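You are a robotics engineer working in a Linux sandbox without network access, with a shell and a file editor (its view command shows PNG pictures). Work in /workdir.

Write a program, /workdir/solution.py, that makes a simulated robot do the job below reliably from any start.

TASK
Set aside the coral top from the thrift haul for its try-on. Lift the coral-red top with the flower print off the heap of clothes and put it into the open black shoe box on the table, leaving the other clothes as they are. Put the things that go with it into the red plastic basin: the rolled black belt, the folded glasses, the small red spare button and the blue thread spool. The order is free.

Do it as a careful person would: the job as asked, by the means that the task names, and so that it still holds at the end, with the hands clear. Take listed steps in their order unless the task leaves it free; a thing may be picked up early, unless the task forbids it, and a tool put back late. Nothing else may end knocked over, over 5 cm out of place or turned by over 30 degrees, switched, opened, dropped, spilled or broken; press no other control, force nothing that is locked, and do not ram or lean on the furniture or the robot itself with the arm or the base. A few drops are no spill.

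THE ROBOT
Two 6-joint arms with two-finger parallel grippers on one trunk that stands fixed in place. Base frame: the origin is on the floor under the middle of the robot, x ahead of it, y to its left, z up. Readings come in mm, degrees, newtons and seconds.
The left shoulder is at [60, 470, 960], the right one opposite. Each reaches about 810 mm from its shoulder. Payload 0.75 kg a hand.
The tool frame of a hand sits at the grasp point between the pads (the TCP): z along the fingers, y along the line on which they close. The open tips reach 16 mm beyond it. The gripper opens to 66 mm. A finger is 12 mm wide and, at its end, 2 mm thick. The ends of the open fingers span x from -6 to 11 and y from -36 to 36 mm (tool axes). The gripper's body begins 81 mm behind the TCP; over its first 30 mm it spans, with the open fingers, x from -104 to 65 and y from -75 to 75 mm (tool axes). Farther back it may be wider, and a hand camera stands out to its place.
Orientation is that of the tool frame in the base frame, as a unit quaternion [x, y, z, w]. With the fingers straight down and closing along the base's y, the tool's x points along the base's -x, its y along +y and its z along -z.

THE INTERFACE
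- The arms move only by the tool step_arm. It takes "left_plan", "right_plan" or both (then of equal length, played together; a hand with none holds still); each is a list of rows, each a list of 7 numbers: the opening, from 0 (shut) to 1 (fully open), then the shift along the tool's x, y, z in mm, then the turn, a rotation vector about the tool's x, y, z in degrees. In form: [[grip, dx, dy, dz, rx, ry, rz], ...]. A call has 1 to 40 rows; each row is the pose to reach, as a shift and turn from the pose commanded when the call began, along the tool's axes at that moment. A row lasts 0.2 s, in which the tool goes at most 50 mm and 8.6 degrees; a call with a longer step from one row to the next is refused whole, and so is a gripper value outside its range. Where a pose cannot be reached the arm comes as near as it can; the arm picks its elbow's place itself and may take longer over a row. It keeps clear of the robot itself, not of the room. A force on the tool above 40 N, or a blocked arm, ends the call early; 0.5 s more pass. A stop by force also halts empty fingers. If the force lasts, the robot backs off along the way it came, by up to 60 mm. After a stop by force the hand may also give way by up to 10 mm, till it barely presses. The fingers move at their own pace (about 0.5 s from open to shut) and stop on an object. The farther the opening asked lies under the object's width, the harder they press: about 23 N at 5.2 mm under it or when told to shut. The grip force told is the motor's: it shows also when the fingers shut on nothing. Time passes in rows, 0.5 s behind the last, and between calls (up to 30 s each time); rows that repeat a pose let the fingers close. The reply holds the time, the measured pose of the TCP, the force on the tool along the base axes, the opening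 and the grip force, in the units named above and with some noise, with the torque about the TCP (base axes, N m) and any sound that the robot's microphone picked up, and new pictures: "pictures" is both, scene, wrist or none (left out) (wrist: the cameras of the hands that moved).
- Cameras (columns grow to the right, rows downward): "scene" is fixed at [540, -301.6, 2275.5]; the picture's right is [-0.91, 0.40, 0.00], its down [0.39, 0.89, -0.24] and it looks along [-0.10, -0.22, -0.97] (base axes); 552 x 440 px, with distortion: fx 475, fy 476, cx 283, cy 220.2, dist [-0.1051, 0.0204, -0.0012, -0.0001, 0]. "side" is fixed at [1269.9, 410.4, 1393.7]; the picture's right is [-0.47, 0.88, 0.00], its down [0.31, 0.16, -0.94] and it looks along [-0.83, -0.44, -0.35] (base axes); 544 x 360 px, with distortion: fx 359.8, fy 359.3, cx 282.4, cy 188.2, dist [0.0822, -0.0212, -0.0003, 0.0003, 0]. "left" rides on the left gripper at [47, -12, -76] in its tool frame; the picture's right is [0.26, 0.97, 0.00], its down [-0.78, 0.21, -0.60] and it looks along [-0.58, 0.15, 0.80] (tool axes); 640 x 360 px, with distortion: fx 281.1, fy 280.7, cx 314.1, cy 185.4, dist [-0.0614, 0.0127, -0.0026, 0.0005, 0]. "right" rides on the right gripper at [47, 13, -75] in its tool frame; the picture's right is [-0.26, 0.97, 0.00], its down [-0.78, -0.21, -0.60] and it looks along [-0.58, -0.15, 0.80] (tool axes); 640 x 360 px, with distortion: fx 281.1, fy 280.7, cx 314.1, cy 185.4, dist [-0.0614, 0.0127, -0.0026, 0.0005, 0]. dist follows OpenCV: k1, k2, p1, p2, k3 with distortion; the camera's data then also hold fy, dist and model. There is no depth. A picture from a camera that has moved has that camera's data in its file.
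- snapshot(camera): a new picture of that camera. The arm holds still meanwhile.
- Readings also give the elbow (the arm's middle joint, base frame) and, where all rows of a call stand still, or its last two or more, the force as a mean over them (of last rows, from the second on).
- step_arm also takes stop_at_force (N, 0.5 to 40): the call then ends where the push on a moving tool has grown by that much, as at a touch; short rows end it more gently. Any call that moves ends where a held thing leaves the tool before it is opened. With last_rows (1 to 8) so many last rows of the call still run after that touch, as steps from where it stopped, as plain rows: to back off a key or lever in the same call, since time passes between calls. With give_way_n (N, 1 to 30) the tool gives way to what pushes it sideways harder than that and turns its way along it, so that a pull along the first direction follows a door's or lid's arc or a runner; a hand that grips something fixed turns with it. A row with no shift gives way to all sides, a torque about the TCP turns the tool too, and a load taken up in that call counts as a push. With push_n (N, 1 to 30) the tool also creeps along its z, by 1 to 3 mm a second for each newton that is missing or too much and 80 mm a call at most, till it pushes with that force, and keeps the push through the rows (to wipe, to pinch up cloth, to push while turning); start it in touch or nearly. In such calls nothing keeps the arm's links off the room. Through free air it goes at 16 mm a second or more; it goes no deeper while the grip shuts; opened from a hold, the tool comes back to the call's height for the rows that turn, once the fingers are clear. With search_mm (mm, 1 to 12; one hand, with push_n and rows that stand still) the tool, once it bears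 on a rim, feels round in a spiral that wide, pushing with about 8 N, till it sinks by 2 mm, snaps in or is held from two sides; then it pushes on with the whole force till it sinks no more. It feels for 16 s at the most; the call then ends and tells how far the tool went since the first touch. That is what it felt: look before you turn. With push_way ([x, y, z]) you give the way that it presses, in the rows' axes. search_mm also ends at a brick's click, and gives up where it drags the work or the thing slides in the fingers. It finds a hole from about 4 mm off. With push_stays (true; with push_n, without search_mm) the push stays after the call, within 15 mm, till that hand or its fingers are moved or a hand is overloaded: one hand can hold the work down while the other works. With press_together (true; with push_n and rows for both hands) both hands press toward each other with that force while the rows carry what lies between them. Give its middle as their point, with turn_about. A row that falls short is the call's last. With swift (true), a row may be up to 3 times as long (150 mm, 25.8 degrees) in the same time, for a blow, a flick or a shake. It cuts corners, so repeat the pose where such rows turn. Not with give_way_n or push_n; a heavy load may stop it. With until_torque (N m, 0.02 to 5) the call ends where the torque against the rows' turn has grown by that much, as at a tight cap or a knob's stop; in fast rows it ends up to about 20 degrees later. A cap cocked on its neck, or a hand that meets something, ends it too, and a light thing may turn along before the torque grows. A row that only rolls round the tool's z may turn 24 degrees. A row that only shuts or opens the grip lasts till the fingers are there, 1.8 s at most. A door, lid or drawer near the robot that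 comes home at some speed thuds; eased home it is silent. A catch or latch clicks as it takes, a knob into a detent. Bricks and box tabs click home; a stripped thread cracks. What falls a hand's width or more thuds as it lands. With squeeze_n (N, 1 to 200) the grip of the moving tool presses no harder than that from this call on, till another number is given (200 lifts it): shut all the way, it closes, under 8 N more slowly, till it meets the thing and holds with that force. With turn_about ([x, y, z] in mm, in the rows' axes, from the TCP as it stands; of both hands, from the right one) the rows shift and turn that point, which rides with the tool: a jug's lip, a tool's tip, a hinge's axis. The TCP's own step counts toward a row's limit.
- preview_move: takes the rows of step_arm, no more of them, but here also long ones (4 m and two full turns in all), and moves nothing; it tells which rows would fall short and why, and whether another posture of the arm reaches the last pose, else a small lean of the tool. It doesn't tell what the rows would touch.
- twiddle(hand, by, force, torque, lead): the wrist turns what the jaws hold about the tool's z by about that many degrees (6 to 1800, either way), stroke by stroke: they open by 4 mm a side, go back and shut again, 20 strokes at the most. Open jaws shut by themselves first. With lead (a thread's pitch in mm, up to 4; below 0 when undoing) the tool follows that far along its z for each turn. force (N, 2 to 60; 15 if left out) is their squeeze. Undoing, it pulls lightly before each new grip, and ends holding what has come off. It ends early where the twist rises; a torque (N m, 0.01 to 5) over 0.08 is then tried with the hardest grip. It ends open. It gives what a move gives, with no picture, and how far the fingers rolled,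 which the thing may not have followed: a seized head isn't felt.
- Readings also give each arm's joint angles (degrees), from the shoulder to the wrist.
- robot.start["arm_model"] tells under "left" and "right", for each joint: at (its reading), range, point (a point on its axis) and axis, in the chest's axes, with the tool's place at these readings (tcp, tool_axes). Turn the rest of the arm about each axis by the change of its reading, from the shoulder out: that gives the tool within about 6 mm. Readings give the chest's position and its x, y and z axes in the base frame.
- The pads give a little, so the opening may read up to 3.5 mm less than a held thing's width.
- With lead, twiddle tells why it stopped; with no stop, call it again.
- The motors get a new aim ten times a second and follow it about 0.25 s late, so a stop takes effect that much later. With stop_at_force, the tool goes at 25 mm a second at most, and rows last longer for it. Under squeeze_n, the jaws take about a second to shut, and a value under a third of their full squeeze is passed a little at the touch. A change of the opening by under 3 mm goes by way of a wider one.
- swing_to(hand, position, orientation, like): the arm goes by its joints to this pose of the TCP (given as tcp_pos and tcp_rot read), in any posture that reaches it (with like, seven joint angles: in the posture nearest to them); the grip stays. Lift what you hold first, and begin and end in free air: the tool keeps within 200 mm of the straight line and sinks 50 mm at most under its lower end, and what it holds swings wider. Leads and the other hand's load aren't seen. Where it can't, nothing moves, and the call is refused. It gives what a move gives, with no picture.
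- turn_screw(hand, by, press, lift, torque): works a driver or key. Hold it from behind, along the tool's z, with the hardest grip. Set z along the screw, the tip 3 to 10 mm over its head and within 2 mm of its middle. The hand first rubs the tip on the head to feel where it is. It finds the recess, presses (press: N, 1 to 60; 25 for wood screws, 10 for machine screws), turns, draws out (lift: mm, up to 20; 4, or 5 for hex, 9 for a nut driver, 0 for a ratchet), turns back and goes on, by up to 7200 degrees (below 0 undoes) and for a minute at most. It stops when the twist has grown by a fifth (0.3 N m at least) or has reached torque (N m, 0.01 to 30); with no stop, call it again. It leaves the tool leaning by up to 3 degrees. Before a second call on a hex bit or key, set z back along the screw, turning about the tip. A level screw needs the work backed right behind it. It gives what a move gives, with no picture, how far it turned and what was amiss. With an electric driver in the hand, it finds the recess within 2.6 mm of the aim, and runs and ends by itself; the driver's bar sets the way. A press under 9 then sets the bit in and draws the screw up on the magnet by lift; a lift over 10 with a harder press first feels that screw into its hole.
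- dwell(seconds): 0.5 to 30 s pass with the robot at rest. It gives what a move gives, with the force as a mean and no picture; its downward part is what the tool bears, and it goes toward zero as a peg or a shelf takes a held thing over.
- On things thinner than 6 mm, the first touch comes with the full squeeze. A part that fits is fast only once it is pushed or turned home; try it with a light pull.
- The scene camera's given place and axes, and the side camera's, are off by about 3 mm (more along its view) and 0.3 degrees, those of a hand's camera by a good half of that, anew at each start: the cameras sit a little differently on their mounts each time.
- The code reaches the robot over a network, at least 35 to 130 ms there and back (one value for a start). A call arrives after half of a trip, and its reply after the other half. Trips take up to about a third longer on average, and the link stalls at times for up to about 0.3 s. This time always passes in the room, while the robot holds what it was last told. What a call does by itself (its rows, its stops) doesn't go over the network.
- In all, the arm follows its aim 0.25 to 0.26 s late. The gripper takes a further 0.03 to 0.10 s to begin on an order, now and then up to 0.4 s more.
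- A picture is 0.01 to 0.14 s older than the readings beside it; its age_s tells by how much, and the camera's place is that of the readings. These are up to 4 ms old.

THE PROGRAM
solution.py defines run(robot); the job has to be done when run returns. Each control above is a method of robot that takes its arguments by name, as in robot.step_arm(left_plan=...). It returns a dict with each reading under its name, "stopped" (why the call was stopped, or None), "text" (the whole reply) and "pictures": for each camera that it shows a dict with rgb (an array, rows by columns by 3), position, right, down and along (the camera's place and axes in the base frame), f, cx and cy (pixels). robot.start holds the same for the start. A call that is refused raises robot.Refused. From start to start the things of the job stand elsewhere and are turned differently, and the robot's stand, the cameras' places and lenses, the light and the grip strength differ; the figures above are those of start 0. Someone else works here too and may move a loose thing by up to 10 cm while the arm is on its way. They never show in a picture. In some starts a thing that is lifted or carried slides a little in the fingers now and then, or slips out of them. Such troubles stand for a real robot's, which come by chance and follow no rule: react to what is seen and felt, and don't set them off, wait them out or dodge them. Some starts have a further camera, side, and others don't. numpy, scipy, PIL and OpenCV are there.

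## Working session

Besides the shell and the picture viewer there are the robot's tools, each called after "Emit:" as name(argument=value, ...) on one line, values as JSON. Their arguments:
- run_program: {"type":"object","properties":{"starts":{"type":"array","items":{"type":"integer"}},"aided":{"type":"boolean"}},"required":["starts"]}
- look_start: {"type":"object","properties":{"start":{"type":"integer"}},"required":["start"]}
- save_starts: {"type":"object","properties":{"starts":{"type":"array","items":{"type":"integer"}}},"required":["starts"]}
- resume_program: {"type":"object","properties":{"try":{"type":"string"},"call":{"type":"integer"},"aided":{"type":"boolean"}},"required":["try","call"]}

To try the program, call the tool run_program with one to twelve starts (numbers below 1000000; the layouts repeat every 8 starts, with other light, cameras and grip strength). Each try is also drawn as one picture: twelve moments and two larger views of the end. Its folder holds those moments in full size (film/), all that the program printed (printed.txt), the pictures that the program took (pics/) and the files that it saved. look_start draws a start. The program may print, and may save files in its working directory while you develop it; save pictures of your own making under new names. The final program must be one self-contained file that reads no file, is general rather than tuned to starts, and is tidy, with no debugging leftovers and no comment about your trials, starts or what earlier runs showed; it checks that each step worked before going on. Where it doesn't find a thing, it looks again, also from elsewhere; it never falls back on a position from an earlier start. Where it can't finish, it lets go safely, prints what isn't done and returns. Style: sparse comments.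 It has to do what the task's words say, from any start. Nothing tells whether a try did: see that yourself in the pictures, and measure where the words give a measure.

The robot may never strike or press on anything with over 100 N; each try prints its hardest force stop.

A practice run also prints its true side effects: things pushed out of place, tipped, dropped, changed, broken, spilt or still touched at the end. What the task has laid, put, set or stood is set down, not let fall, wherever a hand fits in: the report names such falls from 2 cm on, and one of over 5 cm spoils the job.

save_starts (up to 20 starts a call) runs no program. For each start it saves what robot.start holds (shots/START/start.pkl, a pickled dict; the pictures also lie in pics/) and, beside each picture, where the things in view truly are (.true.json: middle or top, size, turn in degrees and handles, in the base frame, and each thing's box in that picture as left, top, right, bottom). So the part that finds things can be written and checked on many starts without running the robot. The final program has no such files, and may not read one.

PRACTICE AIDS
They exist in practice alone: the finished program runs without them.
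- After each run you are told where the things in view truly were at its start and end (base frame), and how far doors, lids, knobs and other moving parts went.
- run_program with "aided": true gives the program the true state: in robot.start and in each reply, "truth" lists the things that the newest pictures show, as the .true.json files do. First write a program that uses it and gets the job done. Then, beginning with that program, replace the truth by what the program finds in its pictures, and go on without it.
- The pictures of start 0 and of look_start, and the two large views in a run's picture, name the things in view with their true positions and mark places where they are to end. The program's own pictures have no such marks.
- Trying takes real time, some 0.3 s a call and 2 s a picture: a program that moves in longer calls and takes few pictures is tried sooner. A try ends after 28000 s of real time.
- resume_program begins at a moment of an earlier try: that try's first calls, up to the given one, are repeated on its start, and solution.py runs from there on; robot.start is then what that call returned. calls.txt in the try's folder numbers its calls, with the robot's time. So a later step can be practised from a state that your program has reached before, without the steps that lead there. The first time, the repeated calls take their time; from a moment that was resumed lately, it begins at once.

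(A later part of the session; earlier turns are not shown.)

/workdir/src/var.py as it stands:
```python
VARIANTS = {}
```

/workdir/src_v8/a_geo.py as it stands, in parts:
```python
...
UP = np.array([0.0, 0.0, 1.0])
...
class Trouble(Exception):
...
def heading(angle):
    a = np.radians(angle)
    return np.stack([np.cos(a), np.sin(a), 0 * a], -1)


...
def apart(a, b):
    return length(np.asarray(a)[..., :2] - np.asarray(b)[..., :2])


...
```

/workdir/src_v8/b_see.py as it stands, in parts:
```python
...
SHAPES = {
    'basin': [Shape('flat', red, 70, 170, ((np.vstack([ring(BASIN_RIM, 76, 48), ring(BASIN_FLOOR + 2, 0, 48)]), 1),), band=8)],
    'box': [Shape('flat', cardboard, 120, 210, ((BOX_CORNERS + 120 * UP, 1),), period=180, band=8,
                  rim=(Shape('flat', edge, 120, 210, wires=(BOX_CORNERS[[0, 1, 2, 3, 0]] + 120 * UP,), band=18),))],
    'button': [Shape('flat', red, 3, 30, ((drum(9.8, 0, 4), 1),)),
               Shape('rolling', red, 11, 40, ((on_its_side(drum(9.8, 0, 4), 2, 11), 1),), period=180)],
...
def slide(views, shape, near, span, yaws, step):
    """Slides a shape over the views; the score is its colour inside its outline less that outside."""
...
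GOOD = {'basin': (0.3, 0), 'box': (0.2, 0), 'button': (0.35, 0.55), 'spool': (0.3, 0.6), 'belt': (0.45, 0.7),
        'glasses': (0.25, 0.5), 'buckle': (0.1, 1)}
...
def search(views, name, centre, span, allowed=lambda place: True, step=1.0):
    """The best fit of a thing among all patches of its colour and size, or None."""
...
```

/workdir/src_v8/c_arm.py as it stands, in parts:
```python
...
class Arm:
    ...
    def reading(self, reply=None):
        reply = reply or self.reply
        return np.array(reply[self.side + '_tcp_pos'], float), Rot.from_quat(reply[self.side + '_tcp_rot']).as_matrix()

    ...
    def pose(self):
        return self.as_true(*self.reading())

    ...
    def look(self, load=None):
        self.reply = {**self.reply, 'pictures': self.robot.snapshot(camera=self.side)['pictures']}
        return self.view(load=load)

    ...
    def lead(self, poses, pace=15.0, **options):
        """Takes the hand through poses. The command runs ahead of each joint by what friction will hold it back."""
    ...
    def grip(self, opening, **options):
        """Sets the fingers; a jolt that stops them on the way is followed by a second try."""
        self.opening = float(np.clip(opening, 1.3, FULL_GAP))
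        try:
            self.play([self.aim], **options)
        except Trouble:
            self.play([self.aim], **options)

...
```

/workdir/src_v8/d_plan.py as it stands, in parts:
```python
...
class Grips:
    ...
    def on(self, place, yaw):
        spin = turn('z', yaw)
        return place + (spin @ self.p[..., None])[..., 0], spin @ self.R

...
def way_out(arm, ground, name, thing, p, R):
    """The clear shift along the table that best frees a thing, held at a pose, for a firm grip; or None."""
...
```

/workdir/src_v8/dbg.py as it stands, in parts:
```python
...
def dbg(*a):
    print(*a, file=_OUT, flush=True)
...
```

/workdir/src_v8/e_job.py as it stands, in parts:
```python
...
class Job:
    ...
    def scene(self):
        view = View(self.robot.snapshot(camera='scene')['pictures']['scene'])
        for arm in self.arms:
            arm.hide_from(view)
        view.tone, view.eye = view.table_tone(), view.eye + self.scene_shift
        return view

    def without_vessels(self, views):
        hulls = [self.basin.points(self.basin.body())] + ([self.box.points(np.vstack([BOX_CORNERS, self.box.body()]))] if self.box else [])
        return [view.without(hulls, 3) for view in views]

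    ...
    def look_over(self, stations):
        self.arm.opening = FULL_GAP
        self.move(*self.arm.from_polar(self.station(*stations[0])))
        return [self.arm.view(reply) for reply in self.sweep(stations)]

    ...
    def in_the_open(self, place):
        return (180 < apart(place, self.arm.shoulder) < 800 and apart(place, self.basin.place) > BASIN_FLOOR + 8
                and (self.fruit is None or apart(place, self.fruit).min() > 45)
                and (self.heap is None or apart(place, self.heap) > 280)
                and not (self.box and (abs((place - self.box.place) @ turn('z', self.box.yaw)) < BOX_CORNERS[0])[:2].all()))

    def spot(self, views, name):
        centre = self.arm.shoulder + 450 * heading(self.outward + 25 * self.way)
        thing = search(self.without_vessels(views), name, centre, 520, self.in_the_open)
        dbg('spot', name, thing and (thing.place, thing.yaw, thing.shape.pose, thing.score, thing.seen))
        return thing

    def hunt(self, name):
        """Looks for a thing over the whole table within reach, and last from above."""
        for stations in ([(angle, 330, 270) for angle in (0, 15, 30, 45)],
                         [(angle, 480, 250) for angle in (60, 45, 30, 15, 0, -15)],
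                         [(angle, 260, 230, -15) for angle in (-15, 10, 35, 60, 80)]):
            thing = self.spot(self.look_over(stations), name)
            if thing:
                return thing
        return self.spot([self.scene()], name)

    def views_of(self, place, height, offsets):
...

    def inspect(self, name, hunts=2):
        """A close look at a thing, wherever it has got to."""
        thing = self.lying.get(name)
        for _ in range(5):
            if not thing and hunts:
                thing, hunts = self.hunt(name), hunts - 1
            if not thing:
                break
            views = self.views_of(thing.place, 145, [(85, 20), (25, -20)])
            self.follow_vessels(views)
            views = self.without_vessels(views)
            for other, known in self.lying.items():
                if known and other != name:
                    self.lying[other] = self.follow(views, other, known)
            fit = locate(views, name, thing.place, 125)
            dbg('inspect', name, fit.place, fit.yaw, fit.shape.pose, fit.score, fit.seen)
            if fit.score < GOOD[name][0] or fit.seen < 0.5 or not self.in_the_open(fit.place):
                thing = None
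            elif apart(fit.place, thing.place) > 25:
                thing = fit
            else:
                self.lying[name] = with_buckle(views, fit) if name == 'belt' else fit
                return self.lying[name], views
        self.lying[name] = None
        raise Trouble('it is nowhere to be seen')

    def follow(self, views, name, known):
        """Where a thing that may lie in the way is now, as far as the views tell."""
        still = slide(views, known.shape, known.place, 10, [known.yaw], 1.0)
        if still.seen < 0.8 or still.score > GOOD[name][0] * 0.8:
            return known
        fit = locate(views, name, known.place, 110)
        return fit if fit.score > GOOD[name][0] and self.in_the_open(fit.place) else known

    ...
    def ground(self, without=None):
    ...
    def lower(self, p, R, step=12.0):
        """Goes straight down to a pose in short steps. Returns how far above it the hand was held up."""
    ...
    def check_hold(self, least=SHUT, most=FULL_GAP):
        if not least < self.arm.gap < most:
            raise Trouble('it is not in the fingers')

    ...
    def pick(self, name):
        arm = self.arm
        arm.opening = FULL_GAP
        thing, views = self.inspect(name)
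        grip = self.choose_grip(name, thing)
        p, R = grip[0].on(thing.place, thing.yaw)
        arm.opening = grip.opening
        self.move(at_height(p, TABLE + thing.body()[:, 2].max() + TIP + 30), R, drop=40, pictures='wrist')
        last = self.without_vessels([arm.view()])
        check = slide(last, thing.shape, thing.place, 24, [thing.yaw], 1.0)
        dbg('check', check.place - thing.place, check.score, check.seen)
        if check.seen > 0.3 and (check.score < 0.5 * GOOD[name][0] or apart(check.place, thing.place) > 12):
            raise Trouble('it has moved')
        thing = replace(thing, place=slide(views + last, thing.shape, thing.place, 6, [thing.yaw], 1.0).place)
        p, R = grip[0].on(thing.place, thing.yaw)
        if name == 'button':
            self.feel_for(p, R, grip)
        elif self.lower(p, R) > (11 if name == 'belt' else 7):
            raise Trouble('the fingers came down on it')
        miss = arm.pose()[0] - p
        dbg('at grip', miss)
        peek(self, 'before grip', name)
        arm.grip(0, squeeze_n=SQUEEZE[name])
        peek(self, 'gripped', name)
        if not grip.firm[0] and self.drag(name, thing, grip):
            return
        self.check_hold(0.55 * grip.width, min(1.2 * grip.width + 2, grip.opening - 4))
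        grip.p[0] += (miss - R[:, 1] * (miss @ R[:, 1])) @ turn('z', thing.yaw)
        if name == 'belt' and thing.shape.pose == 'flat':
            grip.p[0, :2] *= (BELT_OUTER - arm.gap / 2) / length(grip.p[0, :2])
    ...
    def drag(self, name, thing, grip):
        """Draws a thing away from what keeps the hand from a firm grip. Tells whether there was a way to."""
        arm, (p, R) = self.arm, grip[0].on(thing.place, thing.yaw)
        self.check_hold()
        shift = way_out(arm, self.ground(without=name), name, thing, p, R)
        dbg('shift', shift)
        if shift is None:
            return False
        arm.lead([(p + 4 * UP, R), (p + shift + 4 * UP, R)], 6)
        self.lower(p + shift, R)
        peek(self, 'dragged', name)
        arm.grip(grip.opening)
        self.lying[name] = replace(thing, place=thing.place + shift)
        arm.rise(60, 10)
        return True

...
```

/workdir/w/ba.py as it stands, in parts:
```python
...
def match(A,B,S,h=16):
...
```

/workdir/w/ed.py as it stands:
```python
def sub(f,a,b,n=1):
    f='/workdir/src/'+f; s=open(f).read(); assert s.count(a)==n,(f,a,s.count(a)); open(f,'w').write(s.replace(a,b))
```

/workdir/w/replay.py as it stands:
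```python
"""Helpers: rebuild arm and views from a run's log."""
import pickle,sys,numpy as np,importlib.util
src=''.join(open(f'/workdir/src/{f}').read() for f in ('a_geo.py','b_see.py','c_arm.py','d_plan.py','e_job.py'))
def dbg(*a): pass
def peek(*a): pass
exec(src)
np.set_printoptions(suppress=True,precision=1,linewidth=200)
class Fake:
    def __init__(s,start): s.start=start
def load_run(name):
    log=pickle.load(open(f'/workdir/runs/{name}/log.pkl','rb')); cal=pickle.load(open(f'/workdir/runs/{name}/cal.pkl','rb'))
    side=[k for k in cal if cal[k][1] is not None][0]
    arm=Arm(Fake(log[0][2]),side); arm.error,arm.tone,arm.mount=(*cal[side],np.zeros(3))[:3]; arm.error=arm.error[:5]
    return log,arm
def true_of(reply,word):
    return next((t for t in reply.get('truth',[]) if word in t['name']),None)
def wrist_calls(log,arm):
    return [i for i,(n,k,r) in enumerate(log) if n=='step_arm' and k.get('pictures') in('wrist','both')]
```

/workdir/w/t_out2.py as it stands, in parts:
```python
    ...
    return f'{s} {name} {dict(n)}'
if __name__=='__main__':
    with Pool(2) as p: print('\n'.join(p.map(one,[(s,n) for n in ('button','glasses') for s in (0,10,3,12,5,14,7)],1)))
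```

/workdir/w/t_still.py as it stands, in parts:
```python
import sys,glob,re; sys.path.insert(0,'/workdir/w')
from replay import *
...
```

```bash
cd /workdir && cat > w/chk_stats.py <<'EOF'
import glob,re,collections
rows=collections.defaultdict(list)
for d in sorted(glob.glob('runs/01[89]_start*')+glob.glob('runs/02*_start*')+glob.glob('runs/03*_start*')):
    try: L=open(d+'/out.txt').read().split('\n')
    except: continue
    for i,l in enumerate(L):
        if l.startswith('check '):
            k=max(j for j in range(i) if L[j].startswith('inspect '))
            name=L[k].split()[1]; nums=lambda s:[float(x) for x in re.findall(r'-?\d+\.?\d*(?:e-?\d+)?',s)]
            a=nums(L[k]); c=nums(l); tr=None
            for x in L[i+1:i+30]:
                if x.startswith('check '): break
                if 'PEEK before grip' in x: tr=nums(x.split(':')[1])[:2]; break
            off=((tr[0]-a[0])**2+(tr[1]-a[1])**2)**.5 if tr else -1
            err=next((x for x in L[i+1:i+16] if x.startswith(name+': ')),'')
            rows[name].append((round(c[3]/a[-2],2),d[5:],round(a[-2],2),round(c[3],2),round(c[4],2),round((c[0]**2+c[1]**2)**.5,1),round(off),err[:40]))
for n,r in rows.items():
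    r.sort(); print(n,len(r),'(ratio, run, inspect, check, seen, shift, true off)')
    for x in [x for k,x in enumerate(r) if k<9 or x[6]>22 or 'moved' in x[7]]: print('  ',*x)
    print('   seen min', sorted(x[4] for x in r)[:12])
EOF
python3 w/chk_stats.py
```

```text
button 76 (ratio, run, inspect, check, seen, shift, true off)
   -0.0 020_start32 0.77 -0.0 1.0 24.5 -1 button: it has moved
   0.79 023_start32 0.85 0.67 0.96 0.3 2 
   0.96 018_start11 0.67 0.64 1.0 2.1 5 
   0.96 022_start0 0.83 0.8 1.0 1.1 0 
   0.97 022_start7 0.8 0.78 1.0 1.6 6 
   0.97 025_start0 0.83 0.81 1.0 1.3 1 
   0.98 022_start8 0.81 0.79 1.0 2.0 5 
   0.98 025_start3 0.87 0.85 1.0 1.6 3 
   0.99 023_start120 0.79 0.78 1.0 0.9 2 
   seen min [0.96, 0.98, 0.99, 0.99, 0.99, 0.99, 0.99, 0.99, 0.99, 0.99, 1.0, 1.0]
belt 53 (ratio, run, inspect, check, seen, shift, true off)
   0.03 021_start40 0.7 0.02 0.72 25.0 -1 belt: it has moved
   0.09 018_start15 0.76 0.07 0.67 31.9 -1 belt: it has moved
   0.09 021_start36 0.8 0.07 0.63 20.5 -1 belt: it has moved
   0.77 025_start40 0.71 0.55 0.63 0.9 17 
   0.83 021_start47 0.74 0.61 0.53 2.1 18 
   0.86 019_start20 0.75 0.64 0.83 2.2 17 
   0.86 026_start206 0.73 0.63 0.82 0.6 12 
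   0.88 026_start200 0.69 0.61 0.55 1.4 16 
   0.89 018_start9 0.78 0.69 0.83 7.2 20 
   0.94 019_start27 0.77 0.73 0.78 1.3 78 belt: it is not in the fingers
   seen min [0.47, 0.53, 0.53, 0.55, 0.57, 0.58, 0.58, 0.58, 0.59, 0.6, 0.61, 0.61]
spool 46 (ratio, run, inspect, check, seen, shift, true off)
   0.0 021_start38 0.63 0.0 0.27 27.8 71 spool: it is not in the fingers
   0.0 025_start40 0.63 0.0 0.3 28.5 98 spool: it is not in the fingers
   0.0 026_start201 0.68 0.0 0.26 11.8 67 spool: it is not in the fingers
   0.0 026_start208 0.73 0.0 0.28 27.5 95 spool: it is not in the fingers
   0.56 018_start10 0.39 0.22 1.0 0.8 4 
   0.81 026_start208 0.65 0.52 1.0 2.0 1 
   0.84 018_start15 0.42 0.35 1.0 0.9 7 
   0.85 021_start50 0.64 0.54 1.0 0.4 1 
   0.95 021_start42 0.72 0.68 1.0 0.2 1 
   1.05 018_start14 0.37 0.39 0.27 26.3 54 spool: it is not in the fingers
   seen min [0.26, 0.27, 0.27, 0.28, 0.3, 0.48, 0.6, 0.62, 0.72, 0.8, 0.82, 0.88]
glasses 55 (ratio, run, inspect, check, seen, shift, true off)
   0.0 021_start48 0.48 0.0 0.68 23.0 -1 glasses: it has moved
   0.04 021_start56 0.53 0.02 0.65 31.5 -1 glasses: it has moved
   0.1 026_start206 0.65 0.06 0.92 27.8 -1 glasses: it has moved
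   0.42 025_start7 0.52 0.22 0.68 8.6 3 
   0.59 026_start215 0.57 0.34 0.63 5.1 72 
   0.79 018_start9 0.6 0.48 0.89 15.8 -1 glasses: it has moved
   0.82 018_start9 0.6 0.49 0.9 15.8 -1 glasses: it has moved
   0.83 018_start9 0.6 0.49 0.9 15.7 -1 glasses: it has moved
   0.93 018_start20 0.62 0.57 0.83 2.3 1 
   seen min [0.63, 0.65, 0.68, 0.68, 0.72, 0.76, 0.76, 0.76, 0.76, 0.76, 0.77, 0.78]
```

```bash
cd /workdir && cat > w/mont.py <<'EOF'
import sys; sys.path.insert(0,'/workdir/w')
from replay import *
def mont(run,idx,out,cols=3,scale=0.75):
    log,arm=load_run(run); ims=[]
    for i in idx:
        pics=log[i][2]['pictures']; k=arm.side if arm.side in pics else list(pics)[0]
        im=cv2.resize(np.ascontiguousarray(pics[k]['rgb'][...,::-1]),(int(640*scale),int(360*scale)),interpolation=cv2.INTER_AREA)
        cv2.putText(im,str(i),(5,20),0,0.6,(0,255,255),2); ims.append(im)
    while len(ims)%cols: ims.append(ims[0]*0)
    cv2.imwrite(out,np.vstack([np.hstack(ims[r:r+cols]) for r in range(0,len(ims),cols)]))
if __name__=='__main__':
    mont(sys.argv[1],[int(x) for x in sys.argv[3:]],sys.argv[2])
EOF
python3 w/mont.py 026_start215 w/m1.png 126 134 143 149 151 153 155 161 164; python3 w/mont.py 026_start205 w/m2.png 81 82 85 86 87 88 89 90 91 92 96 97
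```

```text
Traceback (most recent call last):
  File "/workdir/w/mont.py", line 12, in <module>
    mont(sys.argv[1],[int(x) for x in sys.argv[3:]],sys.argv[2])
    ~~~~^^^^^^^^^^^^^^^^^^^^^^^^^^^^^^^^^^^^^^^^^^^^^^^^^^^^^^^^
  File "/workdir/w/mont.py", line 6, in mont
    pics=log[i][2]['pictures']; k=arm.side if arm.side in pics else list(pics)[0]
                                                                    ~~~~~~~~~~^^^
IndexError: list index out of range
```

View /workdir/w/m1.png

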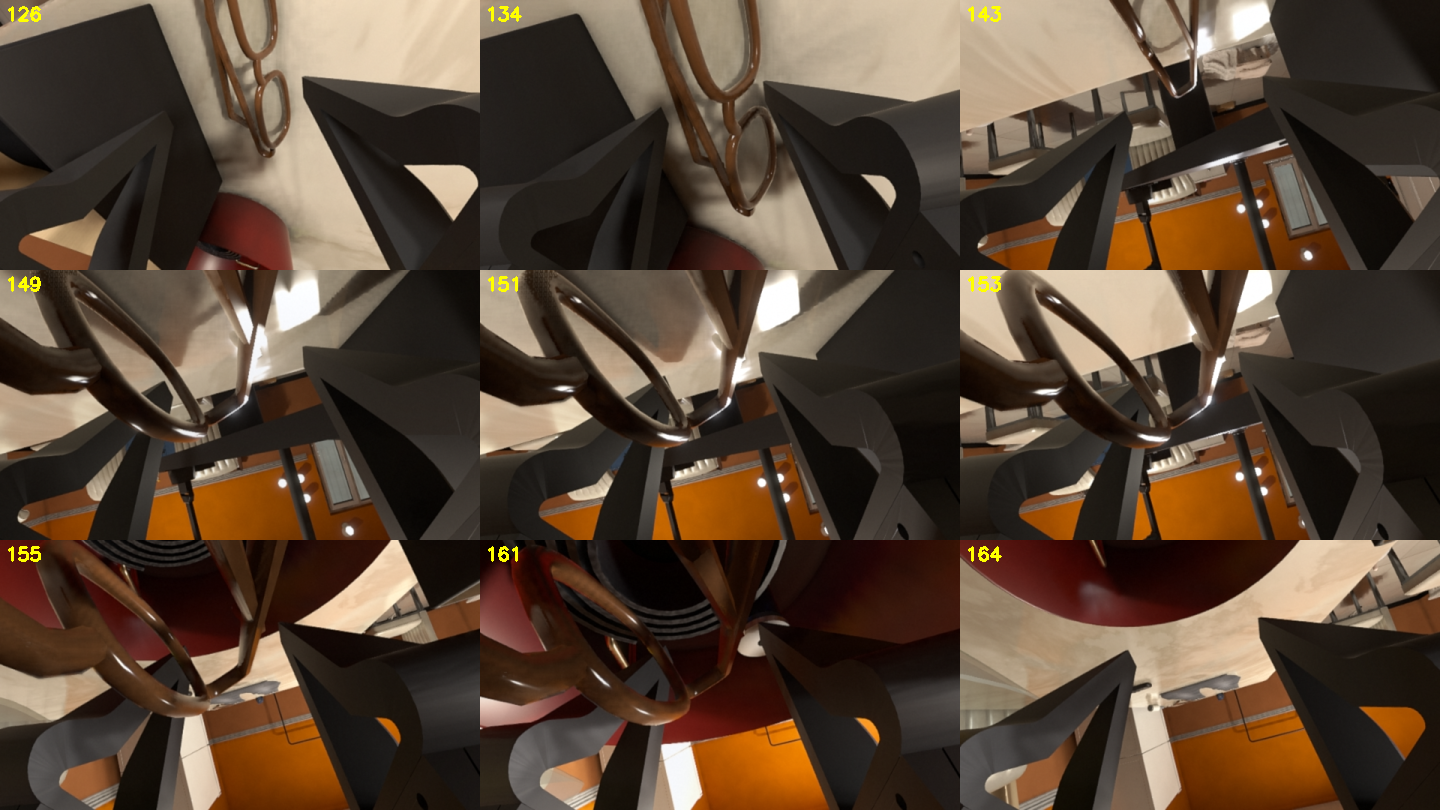

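View /workdir/w/m2.png

```text
The path /workdir/w/m2.png does not exist. Please provide a valid path.
```

```bash
cd /workdir && grep -n "def drag" -A22 src_v7/e_job.py; grep -l "dragged glasses" runs/0*/out.txt | tr '\n' ' '; echo; for f in $(grep -l "^shift\|dragged" runs/01*/out.txt runs/02[0-3]*/out.txt); do echo $f $(grep -E "PEEK (gripped|dragged) glasses|^glasses:" $f | cut -c1-62 | sed 's/   PEEK //; s/glasses//'); done; grep -n "n[0-9]* t1[4-8][0-9] " runs/026_start205/out.txt | head -3; python3 - <<'EOF'
import sys; sys.path.insert(0,'/workdir/w')
from replay import *
log,arm=load_run('026_start205')
for i in range(74,135):
    n,k,r=log[i]
    t=true_of(r,'belt')
    if r.get('pictures'): print(i,round(r.get('t',0)),list(r['pictures']),t and (t['centre'],t.get('tilt'),t.get('yaw')))
EOF
```

```text
377:    def drag(self, name, thing, grip):
378-        """Draws a thing away from what keeps the hand from a firm grip."""
379-        arm, ground, (p, R) = self.arm, self.ground(without=name), self.arm.pose()
380-        self.check_hold()
381-        shifts = 45 * heading(bearing(-np.sign(R[2, 1]) * R[:, 1]) + np.array([0, 25, -25, 50, -50]))
382-        points = np.vstack([thing.points(thing.body()), carried(p, R, hand_points(grip.opening))])
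383-        shift = shifts[ground.rise(points + shifts[:, None], 10).clip(3).argmin()]
384-        arm.lead([(p + shift + UP, R)], 6)
385-        arm.grip(grip.opening)
386-        peek(self, 'dragged', name)
387-        self.lying[name] = replace(thing, place=thing.place + shift)
388-        arm.rise(60, 10)
389-
390-    def set_down(self, name):
391-        arm, (thing, grips) = self.arm, self.held
392-        grips = grips.tipped(np.arange(-40, 41, 5)) if name == 'button' else grips
393-        for look in (True, True, False):
394-            grip, release = self.release_for(name, thing, grips)
395-            p, R = grip[0].on(release.place, release.yaw)
396-            self.move(p + (BASIN_RIM_Z + SAG + 8 - release.place[2]) * UP, R, pace=30)
397-            self.check_hold()
398-            if not (look and self.follow_vessels([arm.look(self.load)])):
399-                break
runs/017_start7/out.txt runs/018_start15/out.txt runs/021_start39/out.txt runs/021_start47/out.txt runs/025_start63/out.txt 
runs/017_start7/out.txt gripped :[465, -528, 780] y136.0 t0 z[760.0, 80 dragged :[495, -498, 781] y135.0 t0 z[760.0, 80 gripped :[496, -497, 781] y135.0 t3 z[760.0, 80 : stopped in row 4 (right hand): the held thing left th gripped :[498, -493, 784] y135.0 t10 z[759.0, 8
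runs/018_start15/out.txt gripped :[466, -525, 781] y136.0 t0 z[760.0, 80 dragged :[499, -495, 781] y135.0 t0 z[760.0, 80 gripped :[502, -493, 784] y135.0 t11 z[759.0, 8
runs/021_start39/out.txt gripped :[465, -527, 781] y135.0 t0 z[760.0, 80 dragged :[494, -501, 781] y135.0 t0 z[760.0, 80 gripped :[496, -499, 781] y134.0 t0 z[760.0, 80
runs/021_start47/out.txt gripped :[463, -528, 781] y136.0 t0 z[760.0, 80 dragged :[493, -501, 781] y135.0 t0 z[760.0, 80 gripped :[494, -500, 781] y136.0 t0 z[760.0, 80
124:  #80 n3 t140 p=656,-505,964 miss=-1.2,-0.0,-0.9 lag=-2,-0,-8 F=-31,1,-7 g=29.5/0  
125:  #81 n7 t142 p=580,-483,899 miss=-0.4,-0.5,-5.5 lag=-1,1,-26 F=26,-1,-1 g=65.5/0  
126:  #82 n9 t144 p=612,-524,904 miss=-0.7,1.2,-1.5 lag=-2,2,-7 F=-27,3,-2 g=65.5/0  
75 0 ['right'] ([665.0, -411.0, 817.0], 1, -135.0)
81 142 ['right'] ([795.0, -181.0, 793.0], 90, 84.0)
82 144 ['right'] ([795.0, -181.0, 793.0], 90, 84.0)
83 0 ['scene'] ([795.0, -181.0, 793.0], 90, 84.0)
85 150 ['right'] ([795.0, -181.0, 793.0], 90, 84.0)
86 152 ['right'] ([795.0, -181.0, 793.0], 90, 84.0)
87 153 ['right'] ([795.0, -181.0, 793.0], 90, 84.0)
88 155 ['right'] ([795.0, -181.0, 793.0], 90, 84.0)
90 160 ['right'] ([795.0, -181.0, 793.0], 90, 84.0)
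91 162 ['right'] ([795.0, -181.0, 793.0], 90, 84.0)
92 164 ['right'] ([795.0, -181.0, 793.0], 90, 84.0)
93 166 ['right'] ([795.0, -181.0, 793.0], 90, 84.0)
94 168 ['right'] ([795.0, -181.0, 793.0], 90, 84.0)
95 170 ['right'] ([795.0, -181.0, 793.0], 90, 84.0)
96 176 ['right'] ([795.0, -181.0, 793.0], 90, 84.0)
97 178 ['right'] ([795.0, -181.0, 793.0], 90, 84.0)
98 0 ['scene'] ([795.0, -181.0, 793.0], 90, 84.0)
100 184 ['right'] ([795.0, -181.0, 793.0], 90, 84.0)
101 186 ['right'] ([795.0, -181.0, 793.0], 90, 84.0)
102 188 ['right'] ([795.0, -181.0, 793.0], 90, 84.0)
103 190 ['right'] ([795.0, -181.0, 793.0], 90, 84.0)
105 195 ['right'] ([795.0, -181.0, 793.0], 90, 84.0)
106 197 ['right'] ([795.0, -181.0, 793.0], 90, 84.0)
107 199 ['right'] ([795.0, -181.0, 793.0], 90, 84.0)
108 200 ['right'] ([795.0, -181.0, 793.0], 90, 84.0)
109 202 ['right'] ([795.0, -181.0, 793.0], 90, 84.0)
110 204 ['right'] ([795.0, -181.0, 793.0], 90, 84.0)
111 210 ['right'] ([795.0, -181.0, 793.0], 90, 84.0)
112 213 ['right'] ([795.0, -181.0, 793.0], 90, 84.0)
113 0 ['scene'] ([795.0, -181.0, 793.0], 90, 84.0)
117 220 ['right'] ([795.0, -181.0, 793.0], 90, 84.0)
118 222 ['right'] ([795.0, -181.0, 793.0], 90, 84.0)
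119 224 ['right'] ([795.0, -181.0, 793.0], 90, 84.0)
120 226 ['right'] ([795.0, -181.0, 793.0], 90, 84.0)
122 231 ['right'] ([795.0, -181.0, 793.0], 90, 84.0)
123 233 ['right'] ([795.0, -181.0, 793.0], 90, 84.0)
124 235 ['right'] ([795.0, -181.0, 793.0], 90, 84.0)
125 236 ['right'] ([795.0, -181.0, 793.0], 90, 84.0)
126 238 ['right'] ([795.0, -181.0, 793.0], 90, 84.0)
127 240 ['right'] ([795.0, -181.0, 793.0], 90, 84.0)
128 247 ['right'] ([795.0, -181.0, 793.0], 90, 84.0)
129 249 ['right'] ([795.0, -181.0, 793.0], 90, 84.0)
130 0 ['scene'] ([795.0, -181.0, 793.0], 90, 84.0)
132 255 ['right'] ([795.0, -181.0, 793.0], 90, 84.0)
133 257 ['right'] ([795.0, -181.0, 793.0], 90, 84.0)
134 258 ['right'] ([795.0, -181.0, 793.0], 90, 84.0)
```

```bash
cd /workdir && grep -H "left the tool" runs/0*/printed.txt | sed 's/; the commanded.*//; s/runs\///; s/\/printed.txt//' | cut -c1-100; ls -d runs/01[6-9]* runs/02* | wc -l; grep -c "PEEK left" runs/01[6-9]*/out.txt runs/02*/out.txt | awk -F: '{s+=$2} END{print s}'
```

```text
015_start7:glasses: stopped in row 5 (right hand): the held thing left the tool
016_start7:glasses: stopped in row 5 (right hand): the held thing left the tool
017_start7:glasses: stopped in row 4 (right hand): the held thing left the tool
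018_start20:button: stopped in row 11 (left hand): the held thing left the tool
018_start9:button: stopped in row 1 (left hand): the held thing left the tool
020_start32:button: stopped in row 1 (right hand): the held thing left the tool
022_start56:button: stopped in row 5 (right hand): the held thing left the tool
023_start32:button: stopped in row 12 (right hand): the held thing left the tool
024_start63:button: stopped in row 20 (right hand): the held thing left the tool
025_start7:glasses: stopped in row 6 (right hand): the held thing left the tool
026_start205:belt: stopped in row 14 (right hand): the held thing left the tool
026_start207:glasses: stopped in row 6 (right hand): the held thing left the tool
026_start215:glasses: stopped in row 6 (right hand): the held thing left the tool
96
260
```

```bash
cd /workdir && cat > w/t_inhand.py <<'EOF'
import sys,glob,re; sys.path.insert(0,'/workdir/w')
from replay import *
from multiprocessing import Pool
nums=lambda s:[float(x) for x in re.findall(r'-?\d+\.?\d*(?:e-?\d+)?',s)]
def one(d):
    out=[]
    try: L=open(d+'/out.txt').read().split('\n'); log,arm=load_run(d[5:])
    except Exception as e: return out
    cv2.setNumThreads(1)
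    for i,l in enumerate(L):
        m=re.match(r'   PEEK (before grip|gripped) (\w+):',l)
        if not m or m.group(2) not in sys.argv[1:]: continue
        name=m.group(2); n=int(re.search(r'#(\d+)',L[i-1]).group(1))
        k=max(j for j in range(i) if L[j].startswith('inspect '+name)); a=nums(L[k]); pose=L[k].split()[-3]
        shape=[s for s in SHAPES[name] if s.pose==pose][0]
        j=max(j for j in range(n) if log[j][0]!='snapshot')
        view=arm.view({**log[j][2],'pictures':log[n][2]['pictures']})
        f=slide([view],shape,np.array(a[:3]),10,[a[3]],1.0)
        tr=nums(l.split(':')[1])[:2]; off=np.hypot(tr[0]-a[0],tr[1]-a[1])
        tilt=np.degrees(np.arccos(-arm.reading(log[j][2])[1][2,2]))
        out.append((name,m.group(1),round(float(f.score),2),round(float(f.seen),2),round(float(apart(f.place,a[:3]))),round(off),round(tilt),d[5:]))
    return out
if __name__=='__main__':
    with Pool(4) as p: R=sum(p.map(one,sorted(glob.glob('runs/01[89]_start*')+glob.glob('runs/02*_start*'))),[])
    for name in sys.argv[1:]:
        for tag in ('before grip','gripped'):
            r=sorted([x[2:] for x in R if x[:2]==(name,tag)]); print(name,tag,len(r),'score seen shift off tilt; median',r[len(r)//2][0], 'max shift', sorted(x[2] for x in r)[-8:])
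            for k,x in enumerate(r):
                if k<10 or x[3]>25: print('   ',*x)
EOF
python3 w/t_inhand.py glasses belt; grep -h "^release" runs/02*/out.txt | awk -F']' '{split($2,a," "); if (a[1]>0) print a[1]}' | sort -n | tr '\n' ' ' | cut -c1-600
```

```text
glasses before grip 49 score seen shift off tilt; median 0.59 max shift [4, 5, 5, 5, 5, 7, 8, 10]
    0.05 0.19 8 72 43 026_start215
    0.1 0.2 4 3 43 025_start7
    0.18 0.88 7 18 19 021_start36
    0.48 0.9 5 3 18 025_start3
    0.51 0.83 5 1 18 018_start20
    0.52 0.82 1 3 20 021_start47
    0.52 0.82 5 4 19 019_start20
    0.52 0.84 1 3 19 026_start215
    0.52 0.88 10 6 10 018_start13
    0.54 0.81 1 3 20 026_start207
glasses gripped 49 score seen shift off tilt; median 0.58 max shift [7, 8, 8, 8, 9, 10, 10, 13]
    0.06 0.14 4 2 43 025_start7
    0.08 0.17 10 72 43 026_start215
    0.16 0.71 13 8 19 021_start36
    0.27 0.65 6 1 4 025_start40
    0.3 0.66 3 2 3 018_start15
    0.34 0.66 9 2 6 020_start32
    0.34 0.74 2 3 8 025_start63
    0.35 0.64 7 2 0 019_start13
    0.36 0.64 7 2 6 026_start213
    0.36 0.84 8 2 18 025_start3
belt before grip 44 score seen shift off tilt; median 0.69 max shift [3, 3, 3, 4, 4, 6, 10, 10]
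    0.1 0.73 10 78 12 019_start27
    0.42 0.52 3 17 1 025_start40
    0.54 0.51 2 16 21 021_start40
    0.54 0.53 1 18 4 018_start15
    0.54 0.6 4 18 4 019_start9
    0.55 0.58 1 18 6 021_start39
    0.57 0.55 2 18 5 021_start47
    0.59 0.52 3 16 6 026_start200
    0.59 0.75 2 17 7 019_start20
    0.61 0.74 1 16 15 021_start37
belt gripped 44 score seen shift off tilt; median 0.64 max shift [6, 7, 8, 10, 10, 10, 10, 11]
    0.0 0.41 11 78 13 019_start27
    0.37 0.41 10 19 1 025_start40
    0.42 0.48 6 17 21 021_start40
    0.43 0.38 10 19 5 021_start47
    0.46 0.39 10 17 5 026_start200
    0.47 0.45 5 22 4 018_start15
    0.5 0.63 1 19 16 019_start13
    0.51 0.44 3 14 6 018_start14
    0.53 0.46 3 19 6 021_start39
    0.54 0.65 1 17 15 021_start37
2.424963568140811 2.5861089902568892 2.73512448126462 3.14106160114477 4.904048190085746 5.173890935271288 5.440701388191428 5.454268460870708 6.299705858094512 6.724819151778661 7.480107811072685 12.763019399634686 
```

```bash
cd /workdir && python3 w/t_inhand.py spool | head -24
```

```text
spool before grip 46 score seen shift off tilt; median 0.74 max shift [3, 3, 5, 9, 10, 10, 10, 12]
    -0.0 1.0 9 95 16 026_start208
    -0.0 1.0 10 54 10 018_start14
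    -0.0 1.0 10 67 28 026_start201
    -0.0 1.0 10 98 16 025_start40
    0.0 1.0 12 71 11 021_start38
    0.52 0.99 1 3 19 019_start20
    0.57 0.98 2 2 41 025_start40
    0.65 1.0 0 4 25 021_start38
    0.66 1.0 2 4 2 018_start10
    0.67 0.98 1 9 29 018_start9
spool gripped 46 score seen shift off tilt; median 0.74 max shift [5, 5, 6, 7, 10, 10, 11, 11]
    0.0 0.13 10 98 15 025_start40
    0.0 0.14 6 54 9 018_start14
    0.0 0.15 11 71 10 021_start38
    0.0 0.17 11 67 28 026_start201
    0.0 0.19 10 95 16 026_start208
    0.37 0.55 7 4 41 025_start40
    0.58 0.55 5 4 32 019_start27
    0.61 0.57 0 3 19 019_start20
    0.67 0.59 2 1 15 018_start14
    0.67 0.61 4 4 26 018_start11
```

```bash
cd /workdir && grep -E "^(spot|inspect) belt" runs/026_start205/out.txt | cut -c1-110 | head -12; python3 w/mont.py 026_start205 w/m2.png 81 83 88 90 91 92 96 97 98
```

```text
spot belt (array([ 678. , -402.9,  760. ]), 0, 'flat', np.float32(0.6244483), np.float32(4.287046))
inspect belt [ 678.8 -401.3  760. ] 0 flat 0.7336614 1.76488
inspect belt [ 648.  -600.6  760. ] 0 flat 0.060978748 1.1987387
spot belt None
spot belt (array([ 454. , -291.7,  760. ]), np.float64(45.0), 'rolling', np.float32(0.57410604), np.float32(0.
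inspect belt [ 481.9 -225.6  760. ] 0 flat 0.23128913 1.3950918
spot belt None
spot belt (array([ 453.9, -291.4,  760. ]), np.float64(45.0), 'rolling', np.float32(0.5580799), np.float32(0.7
inspect belt [ 482.1 -225.6  760. ] 0 flat 0.23097628 1.3937086
spot belt None
spot belt (array([ 454.3, -292. ,  760. ]), np.float64(45.0), 'rolling', np.float32(0.6114695), np.float32(0.6
inspect belt [ 483.4 -225.2  760. ] 0 flat 0.21609128 1.3956856
```

View /workdir/w/m2.png

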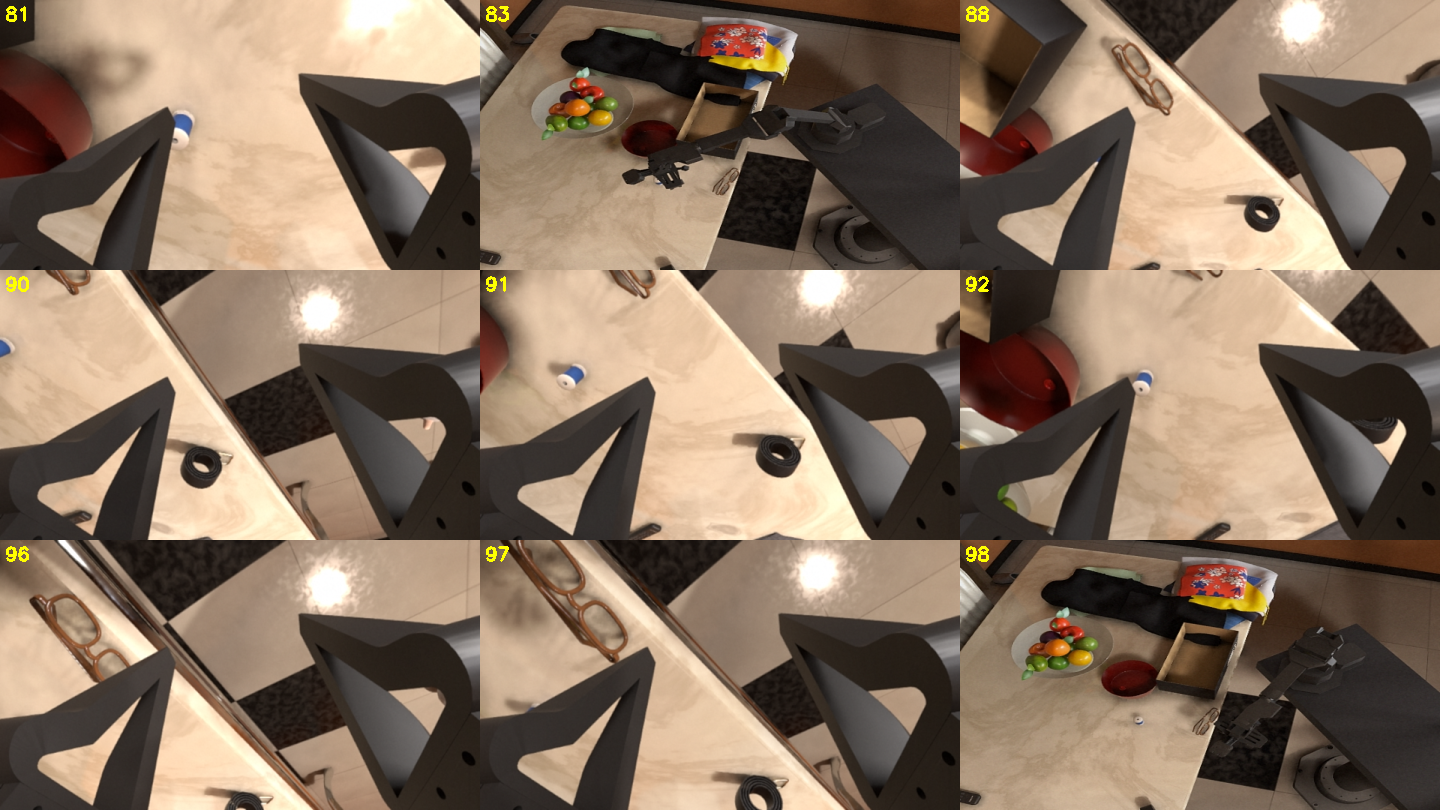

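```bash
cd /workdir && python3 - <<'EOF'
import sys; sys.path.insert(0,'w')
from ed import sub
sub('e_job.py','''    def spot(self, views, name):
        centre = self.arm.shoulder + 450 * heading(self.outward + 25 * self.way)
        thing = search(self.without_vessels(views), name, centre, 520, self.in_the_open)
''','''    def spot(self, views, name, tried=()):
        centre = self.arm.shoulder + 450 * heading(self.outward + 25 * self.way)
        thing = search(self.without_vessels(views), name, centre, 520, lambda place: self.in_the_open(place) and all(apart(place, p) > 60 for p in tried))
''')
sub('e_job.py','''    def hunt(self, name):
        """Looks for a thing over the whole table within reach, and last from above."""''','''    def hunt(self, name, tried):
        """Looks for a thing over the whole table within reach, and last from above; but not at the places tried."""''')
sub('e_job.py','''            thing = self.spot(self.look_over(stations), name)
            if thing:
                return thing
        return self.spot([self.scene()], name)
''','''            thing = self.spot(self.look_over(stations), name, tried)
            if thing:
                return thing
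        return self.spot([self.scene()], name, tried)
''')
sub('e_job.py','''    def inspect(self, name, hunts=2):
        """A close look at a thing, wherever it has got to."""
        thing = self.lying.get(name)
        for _ in range(5):
            if not thing and hunts:
                thing, hunts = self.hunt(name), hunts - 1
            if not thing:
''','''    def inspect(self, name, hunts=3):
        """A close look at a thing, wherever it has got to."""
        thing, tried = self.lying.get(name), []
        for _ in range(6):
            if not thing and len(tried) < hunts:
                thing = self.hunt(name, tried)
                tried += [thing.place] if thing else []
            if not thing:
''')
sub('e_job.py','''    def follow(self, views, name, known):''','''    def confirm(self, thing, views, span):
        """Makes sure that a thing is still at its place, if the views show that place."""
        there, best = (slide(views, thing.shape, thing.place, within, [thing.yaw], 1.0) for within in (4, span))
        dbg('check', best.place - thing.place, best.score, there.seen, span)
        if there.seen > 0.4 and (best.score < 0.35 * thing.score or apart(best.place, thing.place) > 12):
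            raise Trouble('it has moved')

    def follow(self, views, name, known):''')
sub('e_job.py','''        check = slide(last, thing.shape, thing.place, 24, [thing.yaw], 1.0)
        dbg('check', check.place - thing.place, check.score, check.seen)
        if check.seen > 0.3 and (check.score < 0.5 * GOOD[name][0] or apart(check.place, thing.place) > 12):
            raise Trouble('it has moved')
''','''        self.confirm(thing, last, 24)
''')
sub('e_job.py','''            raise Trouble('the fingers came down on it')
        miss''','''            raise Trouble('the fingers came down on it')
        else:
            self.confirm(thing, self.without_vessels([arm.look()]), 8)
        miss''')
sub('e_job.py','''        arm, (p, R) = self.arm, grip[0].on(thing.place, thing.yaw)
        self.check_hold()
        shift = way_out(arm, self.ground(without=name), name, thing, p, R)
''','''        arm, (p, R) = self.arm, self.arm.pose()
        self.check_hold()
        shift = way_out(arm, self.ground(without=name), name, thing, *grip[0].on(thing.place, thing.yaw))
''')
sub('e_job.py','''        arm.lead([(p + 4 * UP, R), (p + shift + 4 * UP, R)], 6)
        self.lower(p + shift, R)
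''','''        arm.lead([(p + step, R) for step in ([4 * UP, shift + 4 * UP] if name == 'button' else [shift + UP])], 6)
        self.lower(p + shift + UP, R)
''')
EOF
sed -n '/def pick(self/,/def feel_for/p' src/e_job.py
```

```text
    def pick(self, name):
        arm = self.arm
        arm.opening = FULL_GAP
        thing, views = self.inspect(name)
        grip = self.choose_grip(name, thing)
        p, R = grip[0].on(thing.place, thing.yaw)
        arm.opening = grip.opening
        self.move(at_height(p, TABLE + thing.body()[:, 2].max() + TIP + 30), R, drop=40, pictures='wrist')
        last = self.without_vessels([arm.view()])
        self.confirm(thing, last, 24)
        thing = replace(thing, place=slide(views + last, thing.shape, thing.place, 6, [thing.yaw], 1.0).place)
        p, R = grip[0].on(thing.place, thing.yaw)
        if name == 'button':
            self.feel_for(p, R, grip)
        elif self.lower(p, R) > (11 if name == 'belt' else 7):
            raise Trouble('the fingers came down on it')
        else:
            self.confirm(thing, self.without_vessels([arm.look()]), 8)
        miss = arm.pose()[0] - p
        dbg('at grip', miss)
        peek(self, 'before grip', name)
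        arm.grip(0, squeeze_n=SQUEEZE[name])
        peek(self, 'gripped', name)
        if not grip.firm[0] and self.drag(name, thing, grip):
            return
        self.check_hold(0.55 * grip.width, min(1.2 * grip.width + 2, grip.opening - 4))
        grip.p[0] += (miss - R[:, 1] * (miss @ R[:, 1])) @ turn('z', thing.yaw)
        if name == 'belt' and thing.shape.pose == 'flat':
            grip.p[0, :2] *= (BELT_OUTER - arm.gap / 2) / length(grip.p[0, :2])
        self.held, self.load, self.lying[name] = (thing, grip), (thing.body() - grip.p[0]) @ grip.R[0], None
        arm.rise(45)
        peek(self, 'lifted', name)
        self.check_hold()

    def feel_for(self, p, R, grip):
```

```bash
cd /workdir && ./build.sh a_geo.py b_see.py c_arm.py d_plan.py e_job.py dbg.py var.py
```

```text
built
```

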